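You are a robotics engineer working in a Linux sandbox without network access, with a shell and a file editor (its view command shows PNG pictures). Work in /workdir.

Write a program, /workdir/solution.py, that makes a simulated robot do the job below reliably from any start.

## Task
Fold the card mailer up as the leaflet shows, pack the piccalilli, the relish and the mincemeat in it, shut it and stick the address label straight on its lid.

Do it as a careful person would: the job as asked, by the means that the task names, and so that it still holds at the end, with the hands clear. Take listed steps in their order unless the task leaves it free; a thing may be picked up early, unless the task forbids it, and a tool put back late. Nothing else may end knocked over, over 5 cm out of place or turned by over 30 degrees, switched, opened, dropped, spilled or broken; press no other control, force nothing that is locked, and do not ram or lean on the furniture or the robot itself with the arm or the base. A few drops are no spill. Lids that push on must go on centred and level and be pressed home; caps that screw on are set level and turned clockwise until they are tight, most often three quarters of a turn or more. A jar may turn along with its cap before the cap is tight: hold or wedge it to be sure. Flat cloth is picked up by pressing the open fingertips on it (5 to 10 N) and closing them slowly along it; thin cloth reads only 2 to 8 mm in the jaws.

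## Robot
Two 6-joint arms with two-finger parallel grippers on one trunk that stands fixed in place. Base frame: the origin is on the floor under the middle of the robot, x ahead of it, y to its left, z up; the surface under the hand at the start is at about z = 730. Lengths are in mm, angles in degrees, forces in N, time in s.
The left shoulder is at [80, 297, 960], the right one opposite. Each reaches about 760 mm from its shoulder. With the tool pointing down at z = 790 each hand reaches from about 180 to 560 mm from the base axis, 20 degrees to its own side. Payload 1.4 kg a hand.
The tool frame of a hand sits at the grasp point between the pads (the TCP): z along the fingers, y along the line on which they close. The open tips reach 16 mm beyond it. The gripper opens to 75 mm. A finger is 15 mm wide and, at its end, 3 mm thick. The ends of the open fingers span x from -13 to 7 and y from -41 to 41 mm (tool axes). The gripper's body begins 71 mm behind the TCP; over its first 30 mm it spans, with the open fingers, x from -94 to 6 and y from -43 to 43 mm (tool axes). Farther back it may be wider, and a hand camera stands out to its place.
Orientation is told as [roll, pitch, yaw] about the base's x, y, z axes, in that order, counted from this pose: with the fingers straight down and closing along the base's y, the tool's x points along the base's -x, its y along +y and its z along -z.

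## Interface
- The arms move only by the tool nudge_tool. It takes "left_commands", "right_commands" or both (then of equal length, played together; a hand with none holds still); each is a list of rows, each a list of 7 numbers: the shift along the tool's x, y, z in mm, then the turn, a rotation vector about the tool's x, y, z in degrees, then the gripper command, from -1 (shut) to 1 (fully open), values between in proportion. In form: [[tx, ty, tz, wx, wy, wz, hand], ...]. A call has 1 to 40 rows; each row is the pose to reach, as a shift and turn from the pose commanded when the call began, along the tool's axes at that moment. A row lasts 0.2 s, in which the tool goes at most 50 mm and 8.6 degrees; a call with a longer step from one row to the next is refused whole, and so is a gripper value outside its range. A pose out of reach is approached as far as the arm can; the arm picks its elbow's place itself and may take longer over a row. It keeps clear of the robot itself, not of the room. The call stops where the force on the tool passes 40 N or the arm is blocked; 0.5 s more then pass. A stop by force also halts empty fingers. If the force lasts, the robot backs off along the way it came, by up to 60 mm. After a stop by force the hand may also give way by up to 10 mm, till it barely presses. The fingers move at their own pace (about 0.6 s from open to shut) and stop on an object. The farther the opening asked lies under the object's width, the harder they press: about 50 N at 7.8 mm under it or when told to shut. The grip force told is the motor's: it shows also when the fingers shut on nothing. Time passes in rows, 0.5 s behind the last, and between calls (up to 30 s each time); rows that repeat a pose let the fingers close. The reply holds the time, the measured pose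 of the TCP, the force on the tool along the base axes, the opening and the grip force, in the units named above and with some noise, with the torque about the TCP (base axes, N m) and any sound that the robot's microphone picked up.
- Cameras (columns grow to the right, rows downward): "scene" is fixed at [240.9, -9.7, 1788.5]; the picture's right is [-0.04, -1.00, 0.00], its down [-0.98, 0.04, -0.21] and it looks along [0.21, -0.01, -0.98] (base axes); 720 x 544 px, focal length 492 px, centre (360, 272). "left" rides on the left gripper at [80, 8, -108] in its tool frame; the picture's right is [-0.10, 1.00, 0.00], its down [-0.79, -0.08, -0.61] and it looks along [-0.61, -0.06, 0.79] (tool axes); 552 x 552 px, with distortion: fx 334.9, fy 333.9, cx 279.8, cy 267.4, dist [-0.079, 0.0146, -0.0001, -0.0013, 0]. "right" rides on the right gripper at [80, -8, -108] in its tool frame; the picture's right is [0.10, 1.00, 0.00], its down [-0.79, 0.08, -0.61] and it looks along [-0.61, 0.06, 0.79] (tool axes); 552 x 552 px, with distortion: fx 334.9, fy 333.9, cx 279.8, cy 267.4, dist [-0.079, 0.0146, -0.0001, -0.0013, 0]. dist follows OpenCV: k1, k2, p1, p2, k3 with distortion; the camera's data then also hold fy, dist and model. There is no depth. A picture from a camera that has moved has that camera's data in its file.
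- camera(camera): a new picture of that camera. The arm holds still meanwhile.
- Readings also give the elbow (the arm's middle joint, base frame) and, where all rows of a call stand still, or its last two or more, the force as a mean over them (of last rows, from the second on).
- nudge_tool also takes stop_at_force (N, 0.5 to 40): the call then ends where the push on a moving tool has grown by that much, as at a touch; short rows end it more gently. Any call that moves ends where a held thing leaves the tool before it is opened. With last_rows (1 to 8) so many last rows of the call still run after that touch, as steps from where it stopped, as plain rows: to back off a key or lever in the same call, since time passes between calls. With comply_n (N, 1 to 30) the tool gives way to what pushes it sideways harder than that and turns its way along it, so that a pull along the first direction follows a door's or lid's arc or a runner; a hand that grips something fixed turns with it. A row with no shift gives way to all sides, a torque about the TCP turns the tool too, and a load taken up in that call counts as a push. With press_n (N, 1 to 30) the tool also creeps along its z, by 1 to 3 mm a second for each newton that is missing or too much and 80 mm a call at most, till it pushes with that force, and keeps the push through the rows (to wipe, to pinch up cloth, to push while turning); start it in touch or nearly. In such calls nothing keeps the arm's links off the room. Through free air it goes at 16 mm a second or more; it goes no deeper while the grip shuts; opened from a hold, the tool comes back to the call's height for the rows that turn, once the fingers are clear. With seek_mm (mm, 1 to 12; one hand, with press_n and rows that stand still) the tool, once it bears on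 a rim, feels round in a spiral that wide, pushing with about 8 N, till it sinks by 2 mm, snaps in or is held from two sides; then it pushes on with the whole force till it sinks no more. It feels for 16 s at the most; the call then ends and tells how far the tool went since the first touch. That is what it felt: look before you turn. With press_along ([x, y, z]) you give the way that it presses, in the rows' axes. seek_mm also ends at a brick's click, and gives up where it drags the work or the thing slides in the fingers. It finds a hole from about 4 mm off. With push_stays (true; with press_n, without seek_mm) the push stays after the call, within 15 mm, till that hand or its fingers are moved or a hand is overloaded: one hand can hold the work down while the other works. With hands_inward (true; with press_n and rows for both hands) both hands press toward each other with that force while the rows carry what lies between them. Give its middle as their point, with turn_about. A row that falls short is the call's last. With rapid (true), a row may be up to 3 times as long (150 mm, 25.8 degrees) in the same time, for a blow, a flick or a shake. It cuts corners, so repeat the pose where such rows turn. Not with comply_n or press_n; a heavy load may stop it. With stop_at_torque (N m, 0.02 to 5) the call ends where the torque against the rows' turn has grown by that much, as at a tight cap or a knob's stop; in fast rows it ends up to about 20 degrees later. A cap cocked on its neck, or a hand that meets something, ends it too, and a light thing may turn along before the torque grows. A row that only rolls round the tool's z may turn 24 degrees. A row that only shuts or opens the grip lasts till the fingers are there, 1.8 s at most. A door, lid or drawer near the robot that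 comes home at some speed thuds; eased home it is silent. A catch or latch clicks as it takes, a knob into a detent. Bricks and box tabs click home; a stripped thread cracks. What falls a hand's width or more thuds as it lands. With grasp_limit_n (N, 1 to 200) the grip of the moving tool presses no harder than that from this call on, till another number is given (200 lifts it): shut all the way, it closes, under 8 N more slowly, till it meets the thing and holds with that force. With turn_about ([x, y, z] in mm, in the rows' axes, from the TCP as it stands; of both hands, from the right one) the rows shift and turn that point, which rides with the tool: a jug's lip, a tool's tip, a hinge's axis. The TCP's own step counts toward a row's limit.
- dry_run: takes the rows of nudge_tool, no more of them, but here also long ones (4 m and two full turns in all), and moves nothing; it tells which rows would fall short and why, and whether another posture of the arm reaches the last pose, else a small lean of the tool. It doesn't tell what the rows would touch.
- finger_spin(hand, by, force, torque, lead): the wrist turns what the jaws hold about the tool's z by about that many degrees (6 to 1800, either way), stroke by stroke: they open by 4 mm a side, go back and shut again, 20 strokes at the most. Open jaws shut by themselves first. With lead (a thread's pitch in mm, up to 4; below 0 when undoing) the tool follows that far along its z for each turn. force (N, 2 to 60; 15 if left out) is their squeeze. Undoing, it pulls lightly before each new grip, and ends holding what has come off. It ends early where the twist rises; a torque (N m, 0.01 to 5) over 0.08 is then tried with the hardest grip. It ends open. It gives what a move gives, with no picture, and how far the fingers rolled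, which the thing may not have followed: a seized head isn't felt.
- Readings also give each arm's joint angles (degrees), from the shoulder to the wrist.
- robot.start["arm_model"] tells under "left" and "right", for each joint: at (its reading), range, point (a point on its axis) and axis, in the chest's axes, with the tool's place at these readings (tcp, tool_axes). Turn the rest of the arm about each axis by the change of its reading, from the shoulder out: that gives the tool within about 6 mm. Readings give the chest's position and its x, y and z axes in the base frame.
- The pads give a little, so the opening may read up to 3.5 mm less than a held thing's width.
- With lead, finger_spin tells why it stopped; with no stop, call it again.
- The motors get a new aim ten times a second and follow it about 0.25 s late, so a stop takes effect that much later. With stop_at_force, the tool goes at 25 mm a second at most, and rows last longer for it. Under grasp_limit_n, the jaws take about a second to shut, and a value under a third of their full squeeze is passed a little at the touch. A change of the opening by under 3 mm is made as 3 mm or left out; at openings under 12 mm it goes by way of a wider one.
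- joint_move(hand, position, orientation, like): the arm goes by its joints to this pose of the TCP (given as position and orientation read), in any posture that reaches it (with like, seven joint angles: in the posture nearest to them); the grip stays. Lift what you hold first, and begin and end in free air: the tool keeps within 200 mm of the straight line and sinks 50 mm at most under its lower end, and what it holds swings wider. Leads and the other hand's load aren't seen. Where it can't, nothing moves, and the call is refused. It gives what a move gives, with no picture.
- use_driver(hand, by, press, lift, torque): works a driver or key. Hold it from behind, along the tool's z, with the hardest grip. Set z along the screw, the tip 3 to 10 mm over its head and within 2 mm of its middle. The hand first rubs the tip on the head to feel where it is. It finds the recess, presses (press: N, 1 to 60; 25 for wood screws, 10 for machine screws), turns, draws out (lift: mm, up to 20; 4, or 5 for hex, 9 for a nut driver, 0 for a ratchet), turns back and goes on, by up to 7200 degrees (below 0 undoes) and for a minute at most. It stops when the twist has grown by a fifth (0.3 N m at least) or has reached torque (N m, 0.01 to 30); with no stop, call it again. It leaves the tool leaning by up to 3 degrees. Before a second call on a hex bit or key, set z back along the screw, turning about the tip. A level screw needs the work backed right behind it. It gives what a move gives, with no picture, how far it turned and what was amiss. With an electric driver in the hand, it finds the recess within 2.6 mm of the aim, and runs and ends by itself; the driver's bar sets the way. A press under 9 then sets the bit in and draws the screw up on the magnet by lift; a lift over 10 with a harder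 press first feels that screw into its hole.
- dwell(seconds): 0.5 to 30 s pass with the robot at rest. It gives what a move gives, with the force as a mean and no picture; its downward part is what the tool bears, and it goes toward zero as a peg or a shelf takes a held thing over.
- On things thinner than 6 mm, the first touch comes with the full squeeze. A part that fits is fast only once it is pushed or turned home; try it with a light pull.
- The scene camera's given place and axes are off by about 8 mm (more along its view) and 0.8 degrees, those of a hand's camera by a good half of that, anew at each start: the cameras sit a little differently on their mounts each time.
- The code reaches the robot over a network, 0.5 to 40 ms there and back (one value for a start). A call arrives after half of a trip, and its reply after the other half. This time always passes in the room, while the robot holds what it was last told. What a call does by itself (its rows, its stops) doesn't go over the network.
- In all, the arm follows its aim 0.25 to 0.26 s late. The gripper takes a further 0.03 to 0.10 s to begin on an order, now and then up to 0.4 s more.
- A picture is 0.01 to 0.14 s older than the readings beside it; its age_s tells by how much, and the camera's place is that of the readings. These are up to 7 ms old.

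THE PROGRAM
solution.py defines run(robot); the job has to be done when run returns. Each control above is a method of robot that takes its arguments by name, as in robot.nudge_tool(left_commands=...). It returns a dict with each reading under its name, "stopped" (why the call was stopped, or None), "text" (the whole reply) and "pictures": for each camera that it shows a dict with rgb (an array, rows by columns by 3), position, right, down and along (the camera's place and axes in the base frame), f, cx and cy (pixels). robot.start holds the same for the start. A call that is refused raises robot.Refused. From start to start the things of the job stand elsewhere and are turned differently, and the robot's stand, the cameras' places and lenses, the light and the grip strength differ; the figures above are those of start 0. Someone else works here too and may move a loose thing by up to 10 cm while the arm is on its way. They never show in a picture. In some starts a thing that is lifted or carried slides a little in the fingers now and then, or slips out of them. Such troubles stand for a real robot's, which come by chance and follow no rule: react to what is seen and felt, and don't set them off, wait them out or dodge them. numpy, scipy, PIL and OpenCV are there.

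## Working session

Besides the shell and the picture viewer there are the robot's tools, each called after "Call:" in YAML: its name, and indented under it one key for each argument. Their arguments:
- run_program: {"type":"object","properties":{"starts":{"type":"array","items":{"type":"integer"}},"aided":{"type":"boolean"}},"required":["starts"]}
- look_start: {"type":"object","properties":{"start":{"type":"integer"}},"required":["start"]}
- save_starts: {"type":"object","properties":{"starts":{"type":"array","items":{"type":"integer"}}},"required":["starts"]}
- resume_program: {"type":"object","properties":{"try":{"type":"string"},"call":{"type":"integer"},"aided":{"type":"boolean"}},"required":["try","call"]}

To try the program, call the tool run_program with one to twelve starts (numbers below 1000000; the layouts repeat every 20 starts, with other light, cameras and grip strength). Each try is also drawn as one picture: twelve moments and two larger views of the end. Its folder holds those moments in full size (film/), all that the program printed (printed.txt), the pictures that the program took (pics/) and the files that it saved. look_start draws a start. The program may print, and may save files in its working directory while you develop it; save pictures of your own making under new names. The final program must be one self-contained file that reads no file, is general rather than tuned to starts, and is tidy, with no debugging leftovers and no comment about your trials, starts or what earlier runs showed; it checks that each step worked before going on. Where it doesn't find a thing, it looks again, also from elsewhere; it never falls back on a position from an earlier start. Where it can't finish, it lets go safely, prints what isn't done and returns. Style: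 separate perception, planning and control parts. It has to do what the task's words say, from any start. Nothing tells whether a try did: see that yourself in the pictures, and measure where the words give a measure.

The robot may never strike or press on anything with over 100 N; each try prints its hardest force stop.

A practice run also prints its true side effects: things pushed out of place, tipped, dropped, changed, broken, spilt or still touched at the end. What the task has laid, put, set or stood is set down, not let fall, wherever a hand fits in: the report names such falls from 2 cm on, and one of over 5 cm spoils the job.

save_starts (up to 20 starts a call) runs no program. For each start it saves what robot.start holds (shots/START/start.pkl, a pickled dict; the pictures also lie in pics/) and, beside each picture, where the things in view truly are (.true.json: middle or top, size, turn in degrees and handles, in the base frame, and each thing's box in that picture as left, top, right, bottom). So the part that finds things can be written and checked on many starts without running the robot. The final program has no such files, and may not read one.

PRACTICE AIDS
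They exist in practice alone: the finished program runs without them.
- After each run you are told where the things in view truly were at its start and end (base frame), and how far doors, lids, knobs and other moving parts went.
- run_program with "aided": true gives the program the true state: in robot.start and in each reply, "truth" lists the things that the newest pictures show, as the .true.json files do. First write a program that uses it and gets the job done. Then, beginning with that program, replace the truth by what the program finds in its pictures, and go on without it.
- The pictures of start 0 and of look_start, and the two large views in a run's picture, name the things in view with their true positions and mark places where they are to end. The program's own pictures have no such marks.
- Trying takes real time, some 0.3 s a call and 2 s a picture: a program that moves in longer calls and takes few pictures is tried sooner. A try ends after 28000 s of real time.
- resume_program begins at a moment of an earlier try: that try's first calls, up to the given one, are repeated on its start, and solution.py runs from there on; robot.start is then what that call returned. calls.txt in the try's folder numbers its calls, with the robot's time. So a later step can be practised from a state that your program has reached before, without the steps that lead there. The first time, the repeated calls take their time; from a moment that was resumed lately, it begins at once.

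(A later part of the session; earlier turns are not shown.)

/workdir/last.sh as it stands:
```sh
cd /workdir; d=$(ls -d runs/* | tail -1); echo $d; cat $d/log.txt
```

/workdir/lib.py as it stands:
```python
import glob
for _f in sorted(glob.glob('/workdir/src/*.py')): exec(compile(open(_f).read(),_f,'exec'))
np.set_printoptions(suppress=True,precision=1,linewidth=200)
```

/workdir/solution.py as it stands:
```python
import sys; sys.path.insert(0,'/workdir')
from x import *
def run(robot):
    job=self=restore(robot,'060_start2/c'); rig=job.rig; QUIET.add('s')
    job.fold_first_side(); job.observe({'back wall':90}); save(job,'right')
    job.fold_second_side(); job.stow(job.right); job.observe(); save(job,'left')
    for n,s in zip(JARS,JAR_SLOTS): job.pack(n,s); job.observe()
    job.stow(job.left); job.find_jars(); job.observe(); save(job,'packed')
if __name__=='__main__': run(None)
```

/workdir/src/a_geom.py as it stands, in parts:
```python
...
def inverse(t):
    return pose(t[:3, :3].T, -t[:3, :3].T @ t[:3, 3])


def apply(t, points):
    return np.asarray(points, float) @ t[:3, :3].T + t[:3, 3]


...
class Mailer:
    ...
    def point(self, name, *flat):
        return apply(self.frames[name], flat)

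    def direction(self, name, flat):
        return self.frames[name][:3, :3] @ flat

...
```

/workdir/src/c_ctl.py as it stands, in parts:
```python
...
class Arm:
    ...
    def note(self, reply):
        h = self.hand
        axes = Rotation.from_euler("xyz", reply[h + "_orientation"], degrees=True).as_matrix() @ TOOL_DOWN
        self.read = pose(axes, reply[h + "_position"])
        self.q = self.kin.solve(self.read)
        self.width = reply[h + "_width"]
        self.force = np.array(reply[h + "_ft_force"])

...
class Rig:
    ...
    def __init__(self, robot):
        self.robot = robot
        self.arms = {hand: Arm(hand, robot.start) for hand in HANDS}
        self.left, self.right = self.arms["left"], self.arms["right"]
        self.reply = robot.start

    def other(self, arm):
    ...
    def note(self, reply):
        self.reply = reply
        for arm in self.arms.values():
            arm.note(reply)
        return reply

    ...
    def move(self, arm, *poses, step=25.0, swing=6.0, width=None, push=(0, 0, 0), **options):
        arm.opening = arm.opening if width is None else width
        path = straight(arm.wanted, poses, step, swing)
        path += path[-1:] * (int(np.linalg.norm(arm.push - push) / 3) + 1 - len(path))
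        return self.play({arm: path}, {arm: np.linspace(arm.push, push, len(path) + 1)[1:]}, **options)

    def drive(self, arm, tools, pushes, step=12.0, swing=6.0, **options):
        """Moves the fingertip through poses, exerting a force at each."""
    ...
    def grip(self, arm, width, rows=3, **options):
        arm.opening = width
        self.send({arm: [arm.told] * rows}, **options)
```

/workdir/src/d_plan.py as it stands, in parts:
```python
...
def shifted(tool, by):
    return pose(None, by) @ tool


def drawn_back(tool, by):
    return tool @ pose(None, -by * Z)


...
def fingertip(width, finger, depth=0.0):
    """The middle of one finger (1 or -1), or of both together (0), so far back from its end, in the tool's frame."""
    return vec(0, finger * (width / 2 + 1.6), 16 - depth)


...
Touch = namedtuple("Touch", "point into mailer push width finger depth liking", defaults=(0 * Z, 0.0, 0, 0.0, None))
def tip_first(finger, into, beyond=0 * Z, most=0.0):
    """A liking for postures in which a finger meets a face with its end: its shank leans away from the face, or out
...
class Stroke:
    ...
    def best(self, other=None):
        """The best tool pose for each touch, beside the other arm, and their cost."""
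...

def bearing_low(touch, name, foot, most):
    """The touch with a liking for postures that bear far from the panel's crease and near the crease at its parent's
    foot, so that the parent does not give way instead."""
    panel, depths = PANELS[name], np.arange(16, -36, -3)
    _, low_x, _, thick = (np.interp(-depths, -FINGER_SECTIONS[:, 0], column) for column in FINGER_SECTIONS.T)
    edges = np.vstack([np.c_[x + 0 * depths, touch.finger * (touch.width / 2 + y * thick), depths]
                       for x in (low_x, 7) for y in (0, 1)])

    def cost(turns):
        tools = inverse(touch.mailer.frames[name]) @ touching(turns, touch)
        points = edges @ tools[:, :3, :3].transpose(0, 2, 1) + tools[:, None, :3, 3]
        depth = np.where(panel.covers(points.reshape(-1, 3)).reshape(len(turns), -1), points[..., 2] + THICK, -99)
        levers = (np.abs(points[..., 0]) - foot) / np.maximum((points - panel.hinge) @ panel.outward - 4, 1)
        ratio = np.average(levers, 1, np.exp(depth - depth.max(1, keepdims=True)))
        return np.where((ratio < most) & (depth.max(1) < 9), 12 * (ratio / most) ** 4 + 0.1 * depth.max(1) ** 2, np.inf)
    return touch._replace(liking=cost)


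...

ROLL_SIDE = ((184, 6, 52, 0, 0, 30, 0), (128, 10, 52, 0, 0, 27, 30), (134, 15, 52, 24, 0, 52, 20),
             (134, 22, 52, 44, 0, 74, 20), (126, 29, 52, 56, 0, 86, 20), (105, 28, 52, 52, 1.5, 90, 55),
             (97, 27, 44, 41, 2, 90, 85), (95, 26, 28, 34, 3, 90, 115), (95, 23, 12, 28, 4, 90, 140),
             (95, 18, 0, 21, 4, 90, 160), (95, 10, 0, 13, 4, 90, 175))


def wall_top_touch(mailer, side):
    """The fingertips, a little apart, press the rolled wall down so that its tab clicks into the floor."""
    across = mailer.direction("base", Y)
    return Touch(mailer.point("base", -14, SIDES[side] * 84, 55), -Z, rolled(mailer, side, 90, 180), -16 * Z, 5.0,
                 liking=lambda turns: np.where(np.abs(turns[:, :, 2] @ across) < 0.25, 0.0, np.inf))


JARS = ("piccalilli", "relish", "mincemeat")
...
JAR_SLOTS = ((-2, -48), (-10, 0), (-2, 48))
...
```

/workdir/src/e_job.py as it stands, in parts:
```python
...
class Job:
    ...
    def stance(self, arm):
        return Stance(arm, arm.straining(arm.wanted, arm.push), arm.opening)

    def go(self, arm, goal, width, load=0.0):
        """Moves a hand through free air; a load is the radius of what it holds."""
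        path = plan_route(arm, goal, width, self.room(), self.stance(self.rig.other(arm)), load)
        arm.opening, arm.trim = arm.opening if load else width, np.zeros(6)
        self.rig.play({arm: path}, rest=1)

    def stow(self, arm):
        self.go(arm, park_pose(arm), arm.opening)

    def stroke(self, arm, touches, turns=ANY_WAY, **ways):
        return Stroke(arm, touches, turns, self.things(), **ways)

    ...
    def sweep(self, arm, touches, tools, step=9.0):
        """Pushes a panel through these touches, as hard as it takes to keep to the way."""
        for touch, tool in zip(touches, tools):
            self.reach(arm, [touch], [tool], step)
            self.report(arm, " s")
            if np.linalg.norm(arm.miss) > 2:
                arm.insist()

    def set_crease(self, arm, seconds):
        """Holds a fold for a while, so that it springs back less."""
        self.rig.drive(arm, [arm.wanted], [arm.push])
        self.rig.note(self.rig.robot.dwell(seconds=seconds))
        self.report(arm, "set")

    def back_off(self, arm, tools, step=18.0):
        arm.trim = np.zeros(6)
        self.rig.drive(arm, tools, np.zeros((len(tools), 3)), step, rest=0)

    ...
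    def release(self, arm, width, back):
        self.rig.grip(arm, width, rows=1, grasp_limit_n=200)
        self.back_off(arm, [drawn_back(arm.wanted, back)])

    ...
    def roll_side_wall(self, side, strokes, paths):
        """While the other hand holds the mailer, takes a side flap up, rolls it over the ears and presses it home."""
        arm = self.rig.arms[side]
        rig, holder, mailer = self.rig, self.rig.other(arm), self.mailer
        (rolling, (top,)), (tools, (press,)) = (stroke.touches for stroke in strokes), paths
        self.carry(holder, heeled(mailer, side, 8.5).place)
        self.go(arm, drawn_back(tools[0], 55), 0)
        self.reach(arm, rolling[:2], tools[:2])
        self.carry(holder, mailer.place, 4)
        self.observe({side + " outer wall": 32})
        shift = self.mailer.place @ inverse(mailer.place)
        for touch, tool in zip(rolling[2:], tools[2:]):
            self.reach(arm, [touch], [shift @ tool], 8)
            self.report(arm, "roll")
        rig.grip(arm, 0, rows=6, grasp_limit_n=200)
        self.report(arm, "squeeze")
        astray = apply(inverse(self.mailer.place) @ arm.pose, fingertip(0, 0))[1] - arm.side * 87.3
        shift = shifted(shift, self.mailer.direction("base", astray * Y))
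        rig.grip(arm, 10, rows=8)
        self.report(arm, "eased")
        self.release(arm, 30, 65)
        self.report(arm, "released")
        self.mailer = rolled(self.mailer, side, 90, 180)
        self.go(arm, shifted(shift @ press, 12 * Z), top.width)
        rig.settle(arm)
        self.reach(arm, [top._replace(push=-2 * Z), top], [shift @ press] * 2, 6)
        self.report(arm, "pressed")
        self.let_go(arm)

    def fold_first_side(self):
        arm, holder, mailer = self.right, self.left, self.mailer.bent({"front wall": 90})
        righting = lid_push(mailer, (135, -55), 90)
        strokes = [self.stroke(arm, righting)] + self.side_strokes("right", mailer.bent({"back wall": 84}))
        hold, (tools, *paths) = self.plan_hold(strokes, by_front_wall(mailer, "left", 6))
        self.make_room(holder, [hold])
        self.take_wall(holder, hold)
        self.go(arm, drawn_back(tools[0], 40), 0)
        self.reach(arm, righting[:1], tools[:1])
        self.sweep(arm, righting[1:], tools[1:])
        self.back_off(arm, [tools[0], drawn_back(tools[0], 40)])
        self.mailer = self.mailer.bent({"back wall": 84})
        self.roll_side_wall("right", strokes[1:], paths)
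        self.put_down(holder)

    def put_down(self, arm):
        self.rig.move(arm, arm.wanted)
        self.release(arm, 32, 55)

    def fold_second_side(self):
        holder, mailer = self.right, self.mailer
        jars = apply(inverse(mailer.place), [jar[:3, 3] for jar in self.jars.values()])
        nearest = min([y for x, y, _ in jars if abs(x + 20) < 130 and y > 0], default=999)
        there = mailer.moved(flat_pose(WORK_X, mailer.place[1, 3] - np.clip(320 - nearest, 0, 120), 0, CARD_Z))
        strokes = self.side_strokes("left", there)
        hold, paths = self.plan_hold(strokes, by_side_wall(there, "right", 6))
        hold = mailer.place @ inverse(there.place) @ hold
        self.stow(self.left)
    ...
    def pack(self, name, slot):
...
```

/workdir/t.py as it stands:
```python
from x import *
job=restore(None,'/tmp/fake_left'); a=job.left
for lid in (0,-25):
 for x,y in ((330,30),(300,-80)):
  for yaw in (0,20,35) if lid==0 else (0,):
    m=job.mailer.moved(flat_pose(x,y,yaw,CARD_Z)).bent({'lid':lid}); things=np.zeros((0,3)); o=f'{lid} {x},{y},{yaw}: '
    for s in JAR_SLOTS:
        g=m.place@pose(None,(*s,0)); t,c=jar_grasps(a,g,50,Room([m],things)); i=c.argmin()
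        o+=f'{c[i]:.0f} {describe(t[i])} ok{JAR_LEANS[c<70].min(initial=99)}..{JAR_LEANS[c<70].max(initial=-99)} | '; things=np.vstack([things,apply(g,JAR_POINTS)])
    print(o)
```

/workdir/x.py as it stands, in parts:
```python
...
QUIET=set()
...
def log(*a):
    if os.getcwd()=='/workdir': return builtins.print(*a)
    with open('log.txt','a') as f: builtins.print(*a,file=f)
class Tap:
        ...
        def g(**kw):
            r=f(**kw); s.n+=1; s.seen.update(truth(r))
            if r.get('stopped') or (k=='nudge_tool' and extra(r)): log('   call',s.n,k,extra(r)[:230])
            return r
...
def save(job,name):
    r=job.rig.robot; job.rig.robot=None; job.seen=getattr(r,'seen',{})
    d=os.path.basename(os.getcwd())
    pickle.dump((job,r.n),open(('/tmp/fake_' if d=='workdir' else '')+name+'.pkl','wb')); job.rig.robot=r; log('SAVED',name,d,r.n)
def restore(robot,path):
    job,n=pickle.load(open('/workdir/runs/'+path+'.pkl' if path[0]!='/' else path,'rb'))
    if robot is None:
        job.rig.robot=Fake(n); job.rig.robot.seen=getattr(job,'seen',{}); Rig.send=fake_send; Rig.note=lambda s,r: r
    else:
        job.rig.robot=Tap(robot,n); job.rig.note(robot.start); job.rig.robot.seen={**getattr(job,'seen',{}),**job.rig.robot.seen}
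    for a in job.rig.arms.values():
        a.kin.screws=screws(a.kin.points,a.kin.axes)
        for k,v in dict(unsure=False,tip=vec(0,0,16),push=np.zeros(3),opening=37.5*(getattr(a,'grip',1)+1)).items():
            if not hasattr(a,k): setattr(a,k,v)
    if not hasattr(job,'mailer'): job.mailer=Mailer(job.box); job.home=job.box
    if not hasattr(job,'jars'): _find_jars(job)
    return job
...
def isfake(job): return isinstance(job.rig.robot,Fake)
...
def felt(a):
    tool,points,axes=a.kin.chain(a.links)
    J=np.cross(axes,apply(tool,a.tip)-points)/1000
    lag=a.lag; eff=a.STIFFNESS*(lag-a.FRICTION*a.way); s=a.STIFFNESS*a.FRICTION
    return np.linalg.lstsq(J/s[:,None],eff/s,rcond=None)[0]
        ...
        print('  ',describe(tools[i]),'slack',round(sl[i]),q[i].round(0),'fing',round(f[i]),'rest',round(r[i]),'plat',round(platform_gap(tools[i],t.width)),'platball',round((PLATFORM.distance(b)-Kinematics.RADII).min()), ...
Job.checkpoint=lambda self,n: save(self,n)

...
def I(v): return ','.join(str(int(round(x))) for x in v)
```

```bash
cd /workdir && sed -i "s#/tmp/fake_left'#/tmp/fake_left.pkl'#" t.py; python t.py
```

```text
0 330,30,0: 96 -20/40/-20 ok99..-99 | 109 -90/10/90 ok99..-99 | 161 -110/10/70 ok99..-99 | 
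0 330,30,20: 94 0/40/0 ok99..-99 | 97 -70/5/-70 ok99..-99 | 157 -90/10/90 ok99..-99 | 
0 330,30,35: 94 15/40/15 ok99..-99 | 97 -55/5/-55 ok99..-99 | 157 -75/10/105 ok99..-99 | 
0 300,-80,0: 258 -40/40/-40 ok99..-99 | 106 -100/0/0 ok99..-99 | 157 -110/10/70 ok99..-99 | 
0 300,-80,20: 272 20/30/20 ok99..-99 | 97 -70/5/-70 ok99..-99 | 157 -90/10/90 ok99..-99 | 
0 300,-80,35: 106 15/40/15 ok99..-99 | 97 -55/5/-55 ok99..-99 | 158 -75/10/105 ok99..-99 | 
-25 330,30,0: 0 -90/5/-90 ok-5..30 | 7 -110/15/-110 ok-5..40 | 0 -90/0/0 ok-15..35 | 
-25 300,-80,0: 0 -90/5/-90 ok5..30 | 8 -110/15/-110 ok-5..40 | 0 -90/0/0 ok-15..35 | 
```

```bash
cd /workdir && python - <<'E'
p=open('/workdir/src/d_plan.py').read()
p=p.replace('''def bearing_low(''','''def lid_back(mailer, angle):
    """The shut fingers lean the upright lid back, out of the hands' way."""
    touches = []
    for now in np.linspace(8, angle, 6):
        bent = mailer.bent({"lid": now})
        into = bent.direction("lid", -Z)
        touches.append(Touch(bent.point("lid", 182, -45, 0), into, mailer.bent({"lid": min(now, 0)}), (now < 0) * 1.8 * into,
                             liking=tip_first(0, into)))
    return touches


def bearing_low(''')
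open('/workdir/src/d_plan.py','w').write(p)
j=open('/workdir/src/e_job.py').read()
j=j.replace('''        self.roll_side_wall("right", strokes[1:], paths)
        self.put_down(holder)
''','''        self.roll_side_wall("right", strokes[1:], paths)
        self.mailer = self.mailer.bent({"back wall": 90, "lid": 0})
        self.lean_lid_back()
        self.put_down(holder)

    def lean_lid_back(self):
        arm, touches = self.right, lid_back(self.mailer, -60)
        tools, cost = self.stroke(arm, touches).best(self.stance(self.left))
        self.note("lean", arm, cost, tools)
        self.go(arm, drawn_back(tools[0], 30), 0)
        self.sweep(arm, touches, tools)
        self.set_crease(arm, 2)
        self.back_off(arm, tools[-2:0:-1])
        self.mailer = self.mailer.bent({"lid": -28})
''')
open('/workdir/src/e_job.py','w').write(j)
E
python solution.py
```

```text
   hold l 251 -92/40/-92
   push r 0 -20/58/100 -20/45/120 -20/32/120
   push r 0 -5/52/81 -2/52/88 -5/52/81 -8/46/67 -6/31/58 -4/23/27 -2/20/-2
   push r 0 140/0/0
   lean r 2 120/32/40 120/22/40 120/12/40 120/0/0
SAVED right workdir 219
   hold r 225 0/8/0
   push l 0 2/52/-84 0/52/-90 2/44/-83 2/30/-69 1/16/-50 0/10/0
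   push l 0 40/12/-40
SAVED left workdir 251
   jar l 0 0/5/0 -90/5/-90
   jar l 37 70/20/70 -110/20/-110
   jar l 6 10/20/10 -90/20/-90
SAVED packed workdir 280
```

Call:
resume_program:
  try: "060_start2"
  call: 176
  aided: true

```text
start 2: the program ran to its end; ended at 762 s after 149 calls; force stops 0; side effects: none; picture: runs/066_start2/film.png
truly, at the start (base frame, mm): card mailer middle [347.0, -30.0, 740.0], turned -90.0 degrees; piccalilli middle [340.0, 287.0, 758.0], turned 177.0 degrees; card mailer inside top [351.0, -30.0, 742.0], turned -90.0 degrees; relish middle [282.0, 208.0, 758.0], turned -91.0 degrees; mincemeat middle [600.0, 274.0, 758.0], turned -96.0 degrees; address label middle [461.0, -365.0, 814.0], turned -90.0 degrees; card mailer left inner wall middle [348.0, 147.0, 740.0], turned to -0.0 degrees (shut 90.0, open 0.0); card mailer right outer wall middle [346.0, -147.0, 740.0], turned to 0.0 degrees (shut 90.0, open 0.0); card mailer right front ear middle [270.0, -139.0, 740.0], turned to -0.0 degrees (shut 90.0, open 0.0); card mailer front wall middle [269.0, -29.0, 740.0], turned to 0.0 degrees (shut 90.0, open 0.0); card mailer right wall top middle [346.0, -177.0, 740.0], turned to -0.0 degrees (shut 90.0, open 0.0); card mailer left wall top middle [348.0, 118.0, 740.0], turned to -0.0 degrees (shut 90.0, open 0.0); card mailer right inner wall middle [346.0, -206.0, 740.0], turned to -0.0 degrees (shut 90.0, open 0.0); card mailer right back ear middle [423.0, -140.0, 740.0], turned to 0.0 degrees (shut 90.0, open 0.0); card mailer left outer wall middle [347.0, 88.0, 740.0], turned to 0.0 degrees (shut 90.0, open 0.0); card mailer back wall middle [425.0, -30.0, 740.0], turned to -0.0 degrees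 (shut 90.0, open 0.0)
truly, at the end (base frame, mm): card mailer middle [368.0, 23.0, 740.0], turned -91.0 degrees; card mailer inside top [372.0, 23.0, 742.0], turned -91.0 degrees; address label middle [461.0, -365.0, 814.0], turned -90.0 degrees; label feeder middle [513.0, -366.0, 776.0], turned -90.0 degrees; card mailer left inner wall middle [370.0, 200.0, 742.0], turned to 0.8 degrees (shut 90.0, open 0.0); card mailer left wall top middle [370.0, 171.0, 741.0], turned to 0.7 degrees (shut 90.0, open 0.0); card mailer left outer wall middle [369.0, 141.0, 741.0], turned to 0.4 degrees (shut 90.0, open 0.0); card mailer right inner wall middle [365.0, -115.0, 782.0], turned to 58.3 degrees (shut 90.0, open 0.0); card mailer left front ear middle [333.0, 112.0, 770.0], turned to 87.1 degrees (shut 90.0, open 0.0); card mailer right wall top middle [365.0, -121.0, 755.0], turned to 37.9 degrees (shut 90.0, open 0.0); card mailer left lid wing middle [458.0, 121.0, 837.0], turned to -0.7 degrees (shut 90.0, open 0.0)
truly, parts that move: card mailer left inner wall turns from 90 (shut) to 0 (open) degrees: -0 at the start, -0 to 1.3 on the way, 0.8 at the end; card mailer right outer wall turns from 90 (shut) to 0 (open) degrees: 0 at the start, -0.1 to 90.9 on the way, 12.6 at the end; card mailer right front ear turns from 90 (shut) to 0 (open) degrees: -0 at the start, -0.9 to 153.4 on the way, 70.4 at the end; card mailer front wall turns from 90 (shut) to 0 (open) degrees: 0 at the start, 0 to 92.6 on the way, 76.5 at the end; card mailer right wall top turns from 90 (shut) to 0 (open) degrees: -0 at the start, -0.2 to 90.3 on the way, 37.9 at the end; card mailer left wall top turns from 90 (shut) to 0 (open) degrees: -0 at the start, -0.3 to 1.3 on the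 way, 0.7 at the end; card mailer right inner wall turns from 90 (shut) to 0 (open) degrees: -0 at the start, -0 to 111.3 on the way, 58.3 at the end; card mailer right back ear turns from 90 (shut) to 0 (open) degrees: 0 at the start, -18.1 to 151.7 on the way, 76.6 at the end
```

```bash
cd /workdir && sh last.sh | grep -v "^   [hp]"
```

```text
runs/066_start2
took t=485 l -49,46,21 m 2,-2,2 F 0,0,0 w2 M[358,-31,741] y-93 t0 bw=70 fw=89 lbe=90 lfe=92 rfe=89
carry t=499 l -52,54,13 m -1,5,-7 F -1,1,3 w2 M[355,-21,757] y-92 t8 bw=85 fw=86 low=4 rbe=88
carry t=509 l -48,57,21 m 4,9,2 F 0,-6,-13 w2 M[359,-18,740] y-91 t0 fw=91 riw=9 row=28 rwt=10
observe -0.6 M[359, -18, 740] y-91 t0 bw=84 fw=91 lbe=90 lfe=92 rbe=88 rfe=89 riw=9 row=28 rwt=10
roll t=510 r -18,-139,12 m 4,-5,-3 F -1,2,-1 w24 M[360,-18,741] riw=2 row=51 rwt=3
roll t=512 r -24,-139,12 m -2,-5,-10 F -1,1,1 w44 M[359,-19,742] t2 fw=93 row=72
roll t=513 r -23,-132,23 m -1,-6,-6 F 0,1,1 w56 M[359,-19,740] t0 fw=91 rbe=89 row=88 rwt=2
roll t=514 r -30,-114,22 m -8,-9,-6 F 1,6,-4 w51 rbe=93 rfe=99 riw=9 row=91 rwt=38
roll t=516 r -29,-100,25 m -7,-3,-2 F 1,4,-6 w41 M[360,-19,740] rbe=94 rfe=102 rwt=78
roll t=517 r -27,-95,28 m -5,1,2 F 1,1,-7 w34 rfe=94 riw=25 rwt=88
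roll t=519 r -26,-95,24 m -4,0,1 F 1,0,-7 w26 rfe=90 riw=56 row=90 rwt=90
   call 199 nudge_tool stopped in row 3 (right hand): the held thing left the tool; the commanded pose is now the measured one
roll t=524 r -24,-94,19 m -2,1,1 F 1,0,-5 w20 rbe=90 riw=76 rwt=86
   call 204 nudge_tool stopped in row 3 (right hand): the held thing left the tool; the commanded pose is now the measured one
roll t=529 r -24,-94,13 m -2,1,3 F 1,0,-7 w13 fw=90 rbe=89 riw=105 rwt=71
squeeze t=531 r -23,-95,12 m -1,0,2 F 1,0,-6 w8 rbe=90 riw=111 rwt=69
eased t=533 r -25,-96,5 m -3,-1,-5 F -1,0,-1 w10 M[360,-20,740] riw=108 rwt=70
released t=536 r -39,-89,73 m 5,6,2 F 0,-1,0 w30 riw=109
pressed t=546 r -15,-75,54 m -1,9,-1 F 0,-1,-17 w5 M[360,-21,740] rbe=106 rfe=89 riw=74 row=59 rwt=46
   lean r 3 140/22/40 140/22/60 120/12/60
set t=563 r 120,-43,96 m 4,2,2 F 0,0,-1 w0 bw=52 rbe=88
observe -1.1 M[360, -21, 740] y-91 t0 fw=82 lbe=90 lfe=92 rbe=88 riw=63
SAVED right 066_start2 232
took t=586 r -11,-89,23 m 5,-2,4 F 0,1,-3 w2 M[383,39,741] bw=69 fw=66 rbe=77 rfe=70 riw=51 rwt=40
carry t=590 r -12,-78,22 m 4,9,3 F 0,-1,-1 w2 M[387,-43,741] y-90 riw=54 rwt=33
carry t=591 r -12,-85,21 m 4,2,2 F 0,0,-1 w2 M[386,-50,741] riw=51 rwt=30
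carry t=601 r -12,-86,22 m 4,2,3 F 0,0,-6 w2 M[385,-51,741] y-89 lfe=148 riw=62 rwt=27
observe 0.6 M[385, -51, 741] y-89 t0 fw=66 lbe=90 lfe=148 rbe=77 rfe=70 riw=62 rwt=27
roll t=604 l -19,135,14 m 3,1,-1 F 0,0,0 w24 y-90 lfe=92 riw=63
roll t=605 l -21,133,19 m 1,-1,-3 F 0,0,1 w44 
roll t=606 l -26,127,25 m -4,1,-4 F 0,0,0 w56 M[386,-51,741]
roll t=608 l -28,106,22 m -6,1,-6 F 1,-1,0 w52 
roll t=609 l -30,102,17 m -8,4,-10 F 0,0,0 w41 
roll t=610 l -33,103,13 m -11,8,-13 F 0,1,1 w34 
roll t=612 l -35,103,14 m -13,8,-9 F 0,0,-2 w28 lfe=91
roll t=613 l -32,99,11 m -10,4,-7 F 0,0,-2 w21 
roll t=614 l -34,102,3 m -12,7,-7 F 1,0,-2 w13 fw=67 lfe=84
squeeze t=616 l -32,97,3 m -10,2,-7 F 0,1,-1 w2 M[387,-49,741] lfe=90 riw=64 rwt=26
eased t=619 l -32,96,3 m -10,1,-7 F 0,1,-1 w10 
released t=621 l -52,95,66 m -2,0,-3 F 0,0,1 w30 
pressed t=631 l -5,88,39 m 9,3,-17 F -4,1,-7 w4 M[387,-50,740] lfe=91
carry t=644 r -33,-155,22 m 4,-5,3 F 0,1,-2 w2 M[367,24,741] y-91 fw=82 lfe=87 riw=61 rwt=30
observe -1.0 M[367, 23, 740] y-91 t0 lfe=87 riw=58 rwt=38
SAVED left 066_start2 269
   jar l 8 -80/45/-80 -21/45/-21
gripped t=669 l -32,264,23 m -2,1,-1 F 0,0,0 w41 M[367,23,740]
set t=685 l -6,-44,27 m -4,4,0 F 2,-1,-5 w41 riw=58 row=12 rwt=38
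observe -1.1 M[367, 23, 740] y-91 t0 bw=69 fw=76 rbe=77 rfe=70 riw=58 row=12 rwt=38
   jar l 0 0/0/0 -131/0/0
gripped t=700 l -90,182,23 m -1,-1,-1 F 0,0,2 w41 fw=76
set t=716 l -10,2,47 m 0,2,20 F 2,-1,-12 w41 
observe -1.1 M[367, 23, 740] y-91 t0 bw=69 fw=76 lbe=90 lfe=87 rbe=77 rfe=70 row=13
   jar l 2 10/20/10 -91/20/-91
gripped t=736 l 229,255,23 m 0,0,-1 F 1,0,-2 w41 
set t=751 l -5,52,26 m -3,4,-1 F 0,-1,-4 w41 
observe -1.1 M[368, 23, 740] y-91 t0 bw=69 fw=76 lbe=90 lfe=87 rbe=77
observe -1.0 M[368, 23, 740] y-91 t0 lfe=87 riw=58 rwt=38
SAVED packed 066_start2 325
```

```bash
cd /workdir && python - <<'E'
p=open('/workdir/src/d_plan.py').read()
p=p.replace('(95, 18, 0, 21, 4, 90, 160), (95, 10, 0, 13, 4, 90, 175))','(95, 22, 0, 21, 4, 90, 160))')
open('/workdir/src/d_plan.py','w').write(p)
j=open('/workdir/src/e_job.py').read()
j=j.replace('''        rig.grip(arm, 0, rows=6, grasp_limit_n=200)
''','''        self.checkpoint("rolled")
        rig.grip(arm, 0, rows=6, grasp_limit_n=200)
''')
open('/workdir/src/e_job.py','w').write(j)
x=open('x.py').read()
x=x.replace("Job.checkpoint=lambda self,n: save(self,n)","""class Halt(Exception): pass
HALT=set()
def _checkpoint(self,n):
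    save(self,n)
    if n in HALT: raise Halt
Job.checkpoint=_checkpoint
def fine(job,a,s):
    if isfake(job): return
    T=job.rig.robot.seen; g=[T[f'{a.hand} {n}']['now'] for n in ('outer wall','wall top','inner wall')]
    log(s,I(apply(inverse(job.mailer.place)@a.pose,(0,0,16))),'F',I(felt(a)),'w',a.width,job.rig.reply[a.hand+'_grip_force'],g,round(g[1]+g[2],1))""")
open('x.py','w').write(x)
E
cat > solution.py <<'E'
import sys; sys.path.insert(0,'/workdir')
from x import *
def run(robot):
    job=self=restore(robot,'060_start2/c'); rig=job.rig; QUIET.update(('s','carry')); HALT.add('rolled'); arm=job.right
    try: job.fold_first_side()
    except Halt: pass
    fine(job,arm,'rolled')
    rig.grip(arm,0,rows=4,grasp_limit_n=200); fine(job,arm,'sq')
    rig.move(arm,arm.wanted,push=-12*Z); fine(job,arm,'dn')
    for w in (8,0,9,0,9.6,0,10.2):
        rig.grip(arm,w,rows=5); fine(job,arm,w)
if __name__=='__main__': run(None)
E
python solution.py | tail -1
```

```text
SAVED rolled workdir 198
```

Call:
resume_program:
  try: "060_start2"
  call: 176
  aided: true

```text
start 2: the program ran to its end; ended at 533 s after 32 calls; force stops 0; side effects: parcel front is still touched; parcel right side is still touched; parcel right inner is still touched; picture: runs/067_start2/film.png
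truly, at the start (base frame, mm): card mailer middle [347.0, -30.0, 740.0], turned -90.0 degrees; piccalilli middle [340.0, 287.0, 758.0], turned 177.0 degrees; card mailer inside top [351.0, -30.0, 742.0], turned -90.0 degrees; relish middle [282.0, 208.0, 758.0], turned -91.0 degrees; mincemeat middle [600.0, 274.0, 758.0], turned -96.0 degrees; address label middle [461.0, -365.0, 814.0], turned -90.0 degrees; card mailer left inner wall middle [348.0, 147.0, 740.0], turned to -0.0 degrees (shut 90.0, open 0.0); card mailer right outer wall middle [346.0, -147.0, 740.0], turned to 0.0 degrees (shut 90.0, open 0.0); card mailer right front ear middle [270.0, -139.0, 740.0], turned to -0.0 degrees (shut 90.0, open 0.0); card mailer front wall middle [269.0, -29.0, 740.0], turned to 0.0 degrees (shut 90.0, open 0.0); card mailer right wall top middle [346.0, -177.0, 740.0], turned to -0.0 degrees (shut 90.0, open 0.0); card mailer left wall top middle [348.0, 118.0, 740.0], turned to -0.0 degrees (shut 90.0, open 0.0); card mailer right inner wall middle [346.0, -206.0, 740.0], turned to -0.0 degrees (shut 90.0, open 0.0); card mailer right back ear middle [423.0, -140.0, 740.0], turned to 0.0 degrees (shut 90.0, open 0.0); card mailer left outer wall middle [347.0, 88.0, 740.0], turned to 0.0 degrees (shut 90.0, open 0.0); card mailer back wall middle [425.0, -30.0, 740.0], turned to -0.0 degrees (shut 90.0, open 0.0)
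truly, at the end (base frame, mm): card mailer middle [359.0, -25.0, 740.0], turned -91.0 degrees; piccalilli middle [341.0, 287.0, 758.0], turned 177.0 degrees; card mailer inside top [363.0, -25.0, 742.0], turned -91.0 degrees; relish middle [282.0, 208.0, 758.0], turned -91.0 degrees; mincemeat middle [601.0, 274.0, 758.0], turned -96.0 degrees; address label middle [461.0, -365.0, 814.0], turned -90.0 degrees; card mailer right front ear middle [327.0, -109.0, 765.0], turned to 94.6 degrees (shut 90.0, open 0.0); card mailer right inner wall middle [357.0, -102.0, 770.0], turned to 88.7 degrees (shut 90.0, open 0.0); card mailer right outer wall middle [357.0, -115.0, 767.0], turned to 90.6 degrees (shut 90.0, open 0.0); card mailer right wall top middle [357.0, -111.0, 794.0], turned to 77.9 degrees (shut 90.0, open 0.0); card mailer left front ear middle [332.0, 63.0, 766.0], turned to 91.7 degrees (shut 90.0, open 0.0); card mailer front wall middle [307.0, -23.0, 767.0], turned to 90.0 degrees (shut 90.0, open 0.0); card mailer right back ear middle [388.0, -112.0, 768.0], turned to 92.2 degrees (shut 90.0, open 0.0); card mailer left outer wall middle [362.0, 93.0, 741.0], turned to 0.9 degrees (shut 90.0, open 0.0); card mailer left back ear middle [393.0, 62.0, 768.0], turned to 89.7 degrees (shut 90.0, open 0.0); card mailer left wall top middle [362.0, 123.0, 741.0], turned to 1.3 degrees (shut 90.0, open 0.0)
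truly, parts that move: card mailer left inner wall turns from 90 (shut) to 0 (open) degrees: -0 at the start, -0 to 1.3 on the way, 1.2 at the end; card mailer right outer wall turns from 90 (shut) to 0 (open) degrees: 0 at the start, 0 to 90.8 on the way, 90.6 at the end; card mailer right front ear turns from 90 (shut) to 0 (open) degrees: -0 at the start, -0 to 97.4 on the way, 94.6 at the end; card mailer front wall turns from 90 (shut) to 0 (open) degrees: 0 at the start, 0 to 90.9 on the way, 90 at the end; card mailer right wall top turns from 90 (shut) to 0 (open) degrees: -0 at the start, -0.2 to 92.7 on the way, 77.9 at the end; card mailer left wall top turns from 90 (shut) to 0 (open) degrees: -0 at the start, -0 to 1.3 on the way, 1.3 at the end; card mailer right inner wall turns from 90 (shut) to 0 (open) degrees: -0 at the start, -0 to 88.7 on the way, 88.7 at the end; card mailer right back ear turns from 90 (shut) to 0 (open) degrees: 0 at the start, 0 to 92.8 on the way, 92.2 at the end
```

```bash
cd /workdir && sh last.sh | grep -v "^   [hp]"
```

```text
runs/067_start2
took t=485 l -49,46,20 m 2,-2,1 F 0,0,0 w2 M[358,-31,741] y-93 t0 bw=70 fw=89 lbe=90 lfe=92 rfe=89
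observe -1.7 M[358, -24, 740] y-92 t0 fw=90 lbe=90 lfe=92 rbe=88 rfe=89 riw=8 row=32 rwt=9
roll t=510 r -17,-138,13 m 5,-4,-2 F -1,1,0 w24 M[359,-24,741] y-91 t1 fw=91 rbe=88 riw=2 row=52 rwt=2
roll t=511 r -23,-139,15 m -2,-5,-7 F 0,1,1 w44 t0 fw=90 row=73
roll t=512 r -24,-131,23 m -2,-5,-6 F 0,2,0 w56 M[359,-25,740] rbe=89 row=89
roll t=514 r -30,-114,23 m -9,-8,-5 F 1,6,-5 w52 rbe=93 rfe=96 riw=10 row=91 rwt=36
roll t=515 r -29,-99,25 m -7,-2,-2 F 1,3,-5 w42 rfe=97 riw=9 rwt=80
roll t=516 r -27,-95,28 m -5,0,2 F 1,1,-8 w34 rbe=92 rfe=90 riw=23 row=90 rwt=90
roll t=518 r -26,-95,23 m -4,1,0 F 1,0,-6 w27 riw=54 rwt=92
roll t=519 r -26,-95,22 m -4,1,0 F 1,0,-5 w20 rbe=90 rfe=89 riw=68 rwt=93
SAVED rolled 067_start2 199
rolled -26,-82,23 F 1,0,-5 w 20.0 5.3 [89.5, 92.7, 68.2] 160.9
sq -26,-83,23 F 1,0,-5 w 17.8 49.4 [90.5, 84.7, 78.3] 163.0
dn -25,-81,24 F 1,0,-14 w 17.6 48.9 [90.5, 84.1, 79.2] 163.3
8 -25,-82,24 F 1,0,-14 w 17.5 47.8 [90.5, 83.3, 80.3] 163.6
0 -25,-82,24 F 1,0,-14 w 17.3 47.1 [90.5, 82.5, 81.6] 164.1
9 -25,-82,24 F 1,0,-14 w 17.1 45.7 [90.5, 81.6, 82.9] 164.5
0 -25,-82,24 F 1,0,-14 w 16.7 43.9 [90.6, 80.7, 84.3] 165.0
9.6 -25,-82,24 F 1,0,-14 w 16.6 43.0 [90.6, 79.8, 85.7] 165.5
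0 -25,-82,24 F 1,0,-14 w 16.4 41.5 [90.6, 78.8, 87.2] 166.0
10.2 -25,-82,24 F 1,0,-14 w 15.8 39.7 [90.6, 77.9, 88.7] 166.6
```

```bash
cd /workdir && cat > solution.py <<'E'
import sys; sys.path.insert(0,'/workdir')
from x import *
def run(robot):
    job=self=restore(robot,'067_start2/rolled'); rig=job.rig; arm=job.right
    low=shifted(arm.wanted,vec(0,-4,-11))
    rig.move(arm,low,push=-4*Z,step=4); fine(job,arm,'low')
    rig.move(arm,low,width=0,rest=5); fine(job,arm,'sq'); save(job,'sq')
    for w in (8,0,9,0,9.6,0,10.2):
        rig.grip(arm,w,rows=5); fine(job,arm,w)
    for k in range(2):
        rig.move(arm,shifted(low,18*Z),push=4*Z,step=4); fine(job,arm,'up')
        rig.move(arm,low,push=-5*Z,step=4); fine(job,arm,'down')
if __name__=='__main__': run(None)
E
python solution.py | tail -1
```

```text
SAVED sq workdir 201
```

Call:
resume_program:
  try: "067_start2"
  call: 199
  aided: true

```text
start 2: the program ran to its end; ended at 545 s after 17 calls; force stops 0; side effects: parcel front is still touched; parcel right side is still touched; parcel right inner is still touched; picture: runs/068_start2/film.png
truly, at the start (base frame, mm): card mailer middle [347.0, -30.0, 740.0], turned -90.0 degrees; piccalilli middle [340.0, 287.0, 758.0], turned 177.0 degrees; card mailer inside top [351.0, -30.0, 742.0], turned -90.0 degrees; relish middle [282.0, 208.0, 758.0], turned -91.0 degrees; mincemeat middle [600.0, 274.0, 758.0], turned -96.0 degrees; address label middle [461.0, -365.0, 814.0], turned -90.0 degrees; card mailer left inner wall middle [348.0, 147.0, 740.0], turned to -0.0 degrees (shut 90.0, open 0.0); card mailer right outer wall middle [346.0, -147.0, 740.0], turned to 0.0 degrees (shut 90.0, open 0.0); card mailer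 right front ear middle [270.0, -139.0, 740.0], turned to -0.0 degrees (shut 90.0, open 0.0); card mailer front wall middle [269.0, -29.0, 740.0], turned to 0.0 degrees (shut 90.0, open 0.0); card mailer right wall top middle [346.0, -177.0, 740.0], turned to -0.0 degrees (shut 90.0, open 0.0); card mailer left wall top middle [348.0, 118.0, 740.0], turned to -0.0 degrees (shut 90.0, open 0.0); card mailer right inner wall middle [346.0, -206.0, 740.0], turned to -0.0 degrees (shut 90.0, open 0.0); card mailer right back ear middle [423.0, -140.0, 740.0], turned to 0.0 degrees (shut 90.0, open 0.0); card mailer left outer wall middle [347.0, 88.0, 740.0], turned to 0.0 degrees (shut 90.0, open 0.0); card mailer back wall middle [425.0, -30.0, 740.0], turned to -0.0 degrees (shut 90.0, open 0.0)
truly, at the end (base frame, mm): card mailer middle [359.0, -30.0, 740.0], turned -92.0 degrees; piccalilli middle [341.0, 287.0, 758.0], turned 177.0 degrees; card mailer inside top [363.0, -30.0, 742.0], turned -92.0 degrees; relish middle [282.0, 208.0, 758.0], turned -91.0 degrees; mincemeat middle [601.0, 274.0, 758.0], turned -96.0 degrees; address label middle [461.0, -365.0, 814.0], turned -90.0 degrees; card mailer right front ear middle [326.0, -116.0, 766.0], turned to 89.4 degrees (shut 90.0, open 0.0); card mailer right outer wall middle [356.0, -121.0, 767.0], turned to 89.6 degrees (shut 90.0, open 0.0); card mailer right inner wall middle [356.0, -114.0, 769.0], turned to 99.1 degrees (shut 90.0, open 0.0); card mailer left front ear middle [332.0, 58.0, 766.0], turned to 91.7 degrees (shut 90.0, open 0.0); card mailer right wall top middle [356.0, -117.0, 794.0], turned to 81.0 degrees (shut 90.0, open 0.0); card mailer front wall middle [307.0, -28.0, 767.0],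 turned to 88.9 degrees (shut 90.0, open 0.0); card mailer right back ear middle [386.0, -118.0, 766.0], turned to 89.4 degrees (shut 90.0, open 0.0); card mailer left outer wall middle [363.0, 88.0, 741.0], turned to 1.0 degrees (shut 90.0, open 0.0); card mailer left back ear middle [391.0, 57.0, 766.0], turned to 89.7 degrees (shut 90.0, open 0.0); card mailer left wall top middle [363.0, 117.0, 742.0], turned to 1.2 degrees (shut 90.0, open 0.0)
truly, parts that move: card mailer left inner wall turns from 90 (shut) to 0 (open) degrees: -0 at the start, -0 to 1.3 on the way, 1.2 at the end; card mailer right outer wall turns from 90 (shut) to 0 (open) degrees: 0 at the start, 0 to 90.8 on the way, 89.6 at the end; card mailer right front ear turns from 90 (shut) to 0 (open) degrees: -0 at the start, -0 to 97.4 on the way, 89.4 at the end; card mailer front wall turns from 90 (shut) to 0 (open) degrees: 0 at the start, 0 to 91.4 on the way, 88.9 at the end; card mailer right wall top turns from 90 (shut) to 0 (open) degrees: -0 at the start, -0.2 to 93 on the way, 81 at the end; card mailer left wall top turns from 90 (shut) to 0 (open) degrees: -0 at the start, -0 to 1.3 on the way, 1.2 at the end; card mailer right inner wall turns from 90 (shut) to 0 (open) degrees: -0 at the start, -0 to 111.4 on the way, 99.1 at the end; card mailer right back ear turns from 90 (shut) to 0 (open) degrees: 0 at the start, 0 to 92.8 on the way, 89.4 at the end
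```

```bash
cd /workdir && sh last.sh | grep -v "^   [hp]"
```

```text
runs/068_start2
low -25,-81,22 F 3,0,-13 w 20.3 7.2 [89.4, 93.0, 67.9] 160.9
sq -25,-83,21 F 3,0,-8 w 16.9 48.1 [90.5, 80.2, 85.2] 165.4
SAVED sq 068_start2 201
8 -25,-83,21 F 3,0,-8 w 16.6 45.4 [90.5, 78.8, 87.4] 166.2
0 -25,-83,21 F 3,0,-8 w 16.0 42.8 [90.5, 77.6, 89.4] 167.0
9 -25,-84,21 F 3,0,-8 w 15.7 40.4 [90.5, 76.4, 91.4] 167.8
0 -25,-84,21 F 3,0,-8 w 14.9 38.6 [90.5, 75.2, 93.4] 168.6
9.6 -25,-84,21 F 3,0,-8 w 14.8 29.4 [90.5, 74.6, 94.5] 169.1
0 -25,-88,21 F 3,0,-9 w 8.6 32.8 [90.0, 68.6, 111.4] 180.0
10.2 -22,-88,14 F 1,0,-2 w 10.4 2.5 [89.8, 70.4, 107.7] 178.1
up -24,-93,26 F 0,1,6 w 10.3 2.2 [89.8, 70.3, 108.1] 178.4
   call 210 nudge_tool stopped in row 1 (right hand): the held thing left the tool; the commanded pose is now the measured one
down -26,-92,4 F -1,0,-1 w 10.1 0.9 [89.7, 76.4, 103.6] 180.0
up -26,-93,27 F 0,1,4 w 10.3 2.1 [90.4, 76.1, 102.9] 179.0
   call 216 nudge_tool heard: click
down -26,-92,6 F 0,0,-3 w 10.1 0.9 [89.6, 81.0, 99.1] 180.1
```

```bash
cd /workdir && python - <<'E'
p=open('/workdir/src/d_plan.py').read()
a=p.index('ROLL_SIDE = '); b=p.index('def wall_top_touch')
p=p[:a]+'''ROLL_SIDE = ((184, 6, 52, 0, 0, 30, 0), (128, 10, 52, 0, 0, 27, 30), (136, 17, 52, 28, 0, 52, 20),
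             (142, 30, 52, 54, 0, 72, 20), (138, 38, 52, 72, 0, 86, 20), (118, 33, 52, 72, 1.5, 90, 40),
             (103, 23, 52, 71, 2, 90, 62), (96, 14, 40, 62, 2, 90, 92), (95, 13, 28, 50, 2.5, 90, 116),
             (95, 12, 16, 36, 2.5, 90, 140), (95, 11, 4, 23, 2, 90, 160))


'''+p[b:]
open('/workdir/src/d_plan.py','w').write(p)
j=open('/workdir/src/e_job.py').read()
a=j.index('        rig.grip(arm, 0, rows=6'); b=j.index('        self.release(arm, 30, 65)')
j=j[:a]+'''        pinch = shifted(arm.wanted, self.mailer.direction("base", arm.side * 5 * Y))
        rig.move(arm, pinch, width=0, rest=5, grasp_limit_n=200)
        self.report(arm, "squeeze")
        astray = apply(inverse(self.mailer.place) @ arm.pose, fingertip(0, 0))[1] - arm.side * 87.3
        shift = shifted(shift, self.mailer.direction("base", astray * Y))
        clicks = rig.clicks
        rig.grip(arm, 10.1)
        for _ in range(5):
            if rig.clicks == clicks:
                rig.drive(arm, [shifted(pinch, 18 * Z), pinch], [3 * Z, -5 * Z], 4, rest=2)
                self.report(arm, "rub")
'''+j[b:]
open('/workdir/src/e_job.py','w').write(j)
c=open('/workdir/src/c_ctl.py').read()
c=c.replace('''        self.reply = robot.start
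''','''        self.reply, self.clicks = robot.start, 0
''').replace('''        self.reply = reply
        for arm''','''        self.reply = reply
        self.clicks += "click" in reply["text"]
        for arm''')
open('/workdir/src/c_ctl.py','w').write(c)
x=open('x.py').read()
x=x.replace("    if robot is None:\n","    job.rig.clicks=getattr(job.rig,'clicks',0)\n    if robot is None:\n")
open('x.py','w').write(x)
E
cat > solution.py <<'E'
import sys; sys.path.insert(0,'/workdir')
from x import *
def run(robot):
    job=self=restore(robot,'060_start2/c'); rig=job.rig; QUIET.add('s')
    job.fold_first_side(); job.observe({'back wall':90}); save(job,'right')
    if robot and not rig.clicks: return
    job.fold_second_side(); job.stow(job.right); job.observe(); save(job,'left')
    if robot and rig.clicks<2: return
    for n,s in zip(JARS,JAR_SLOTS): job.pack(n,s); job.observe()
    job.stow(job.left); job.find_jars(); job.observe(); save(job,'packed')
if __name__=='__main__': run(None)
E
python solution.py
```

```text
   hold l 293 -92/32/-92
   push r 0 -20/58/100 -20/45/120 -20/32/120
   push r 0 -5/52/81 -7/53/75 -5/52/81 -7/53/75 -8/42/65 -7/34/50 -5/25/35 -3/20/9
   push r 0 100/12/60
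SAVED rolled workdir 199
   lean r 3 0/32/0 0/22/0 0/12/0
SAVED right workdir 224
   hold r 275 0/8/0
   push l 0 10/55/-65 20/62/-43 10/55/-65 5/53/-77 2/52/-84 4/41/-75 2/30/-69 1/19/-57 0/11/-22
   push l 0 40/12/-40
SAVED rolled workdir 243
SAVED left workdir 261
   jar l 0 0/5/0 -90/5/-90
   jar l 37 70/20/70 -110/20/-110
   jar l 6 10/20/10 -90/20/-90
SAVED packed workdir 290
```

```bash
cd /workdir && python - <<'E'
p=open('/workdir/src/d_plan.py').read()
p=p.replace('''((184, 6, 52, 0, 0, 30, 0), (128, 10, 52, 0, 0, 27, 30), (136, 17, 52, 28, 0, 52, 20),
             (142, 30, 52, 54, 0, 72, 20), (138, 38, 52, 72, 0, 86, 20),''','''((184, 6, 52, 0, 0, 30, 0), (128, 10, 52, 0, 0, 40, 30), (136, 17, 52, 28, 0, 60, 30),
             (142, 30, 52, 54, 0, 78, 20), (138, 38, 52, 72, 0, 88, 20),''')
open('/workdir/src/d_plan.py','w').write(p)
E
python solution.py | head -10
```

```text
   hold l 37 -92/32/-92
   push r 0 -20/58/100 -20/45/120 -20/32/120
   push r 0 -5/52/81 -7/53/75 -8/42/65 -7/34/50 -5/25/35 -3/20/9
   push r 0 100/12/60
SAVED rolled workdir 199
   lean r 3 0/32/0 0/22/0 0/12/0
SAVED right workdir 224
   hold r 15 0/8/0
   push l 0 2/52/-84 4/41/-75 2/30/-69 1/19/-57 0/11/-22
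   push l 0 40/12/-40
```

Call:
resume_program:
  try: "060_start2"
  call: 176
  aided: true

```text
start 2: the program ran to its end; ended at 772 s after 152 calls; force stops 0; side effects: none; picture: runs/069_start2/film.png
truly, at the start (base frame, mm): card mailer middle [347.0, -30.0, 740.0], turned -90.0 degrees; piccalilli middle [340.0, 287.0, 758.0], turned 177.0 degrees; card mailer inside top [351.0, -30.0, 742.0], turned -90.0 degrees; relish middle [282.0, 208.0, 758.0], turned -91.0 degrees; mincemeat middle [600.0, 274.0, 758.0], turned -96.0 degrees; address label middle [461.0, -365.0, 814.0], turned -90.0 degrees; card mailer left inner wall middle [348.0, 147.0, 740.0], turned to -0.0 degrees (shut 90.0, open 0.0); card mailer right outer wall middle [346.0, -147.0, 740.0], turned to 0.0 degrees (shut 90.0, open 0.0); card mailer right front ear middle [270.0, -139.0, 740.0], turned to -0.0 degrees (shut 90.0, open 0.0); card mailer front wall middle [269.0, -29.0, 740.0], turned to 0.0 degrees (shut 90.0, open 0.0); card mailer right wall top middle [346.0, -177.0, 740.0], turned to -0.0 degrees (shut 90.0, open 0.0); card mailer left wall top middle [348.0, 118.0, 740.0], turned to -0.0 degrees (shut 90.0, open 0.0); card mailer right inner wall middle [346.0, -206.0, 740.0], turned to -0.0 degrees (shut 90.0, open 0.0); card mailer right back ear middle [423.0, -140.0, 740.0], turned to 0.0 degrees (shut 90.0, open 0.0); card mailer left outer wall middle [347.0, 88.0, 740.0], turned to 0.0 degrees (shut 90.0, open 0.0); card mailer back wall middle [425.0, -30.0, 740.0], turned to -0.0 degrees (shut 90.0, open 0.0)
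truly, at the end (base frame, mm): card mailer middle [365.0, 33.0, 740.0], turned -90.0 degrees; piccalilli middle [364.0, -10.0, 761.0], turned 86.0 degrees; card mailer inside top [369.0, 33.0, 742.0], turned -90.0 degrees; relish middle [355.0, 38.0, 761.0], turned 89.0 degrees; address label middle [461.0, -365.0, 814.0], turned -90.0 degrees; label feeder middle [513.0, -365.0, 776.0], turned -90.0 degrees; card mailer left wall top middle [365.0, 121.0, 793.0], turned to 94.3 degrees (shut 90.0, open 0.0); card mailer left lid wing middle [442.0, 131.0, 837.0], turned to -0.7 degrees (shut 90.0, open 0.0); card mailer left front ear middle [335.0, 121.0, 766.0], turned to 89.4 degrees (shut 90.0, open 0.0); card mailer left outer wall middle [365.0, 124.0, 767.0], turned to 89.5 degrees (shut 90.0, open 0.0); card mailer left inner wall middle [365.0, 117.0, 767.0], turned to 84.9 degrees (shut 90.0, open 0.0); card mailer left back ear middle [394.0, 121.0, 766.0], turned to 89.4 degrees (shut 90.0, open 0.0)
truly, parts that move: card mailer left inner wall turns from 90 (shut) to 0 (open) degrees: -0 at the start, -0 to 106.7 on the way, 84.9 at the end; card mailer right outer wall turns from 90 (shut) to 0 (open) degrees: 0 at the start, 0 to 90.5 on the way, 89.5 at the end; card mailer right front ear turns from 90 (shut) to 0 (open) degrees: -0 at the start, -0 to 90.1 on the way, 89.4 at the end; card mailer front wall turns from 90 (shut) to 0 (open) degrees: 0 at the start, 0 to 90.7 on the way, 89.5 at the end; card mailer right wall top turns from 90 (shut) to 0 (open) degrees: -0 at the start, -0.2 to 96.9 on the way, 91.9 at the end; card mailer left wall top turns from 90 (shut) to 0 (open) degrees: -0 at the start, -0 to 99.4 on the way, 94.3 at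 the end; card mailer right inner wall turns from 90 (shut) to 0 (open) degrees: -0 at the start, -0 to 109.1 on the way, 87.3 at the end; card mailer right back ear turns from 90 (shut) to 0 (open) degrees: 0 at the start, 0 to 90.4 on the way, 89.4 at the end
```

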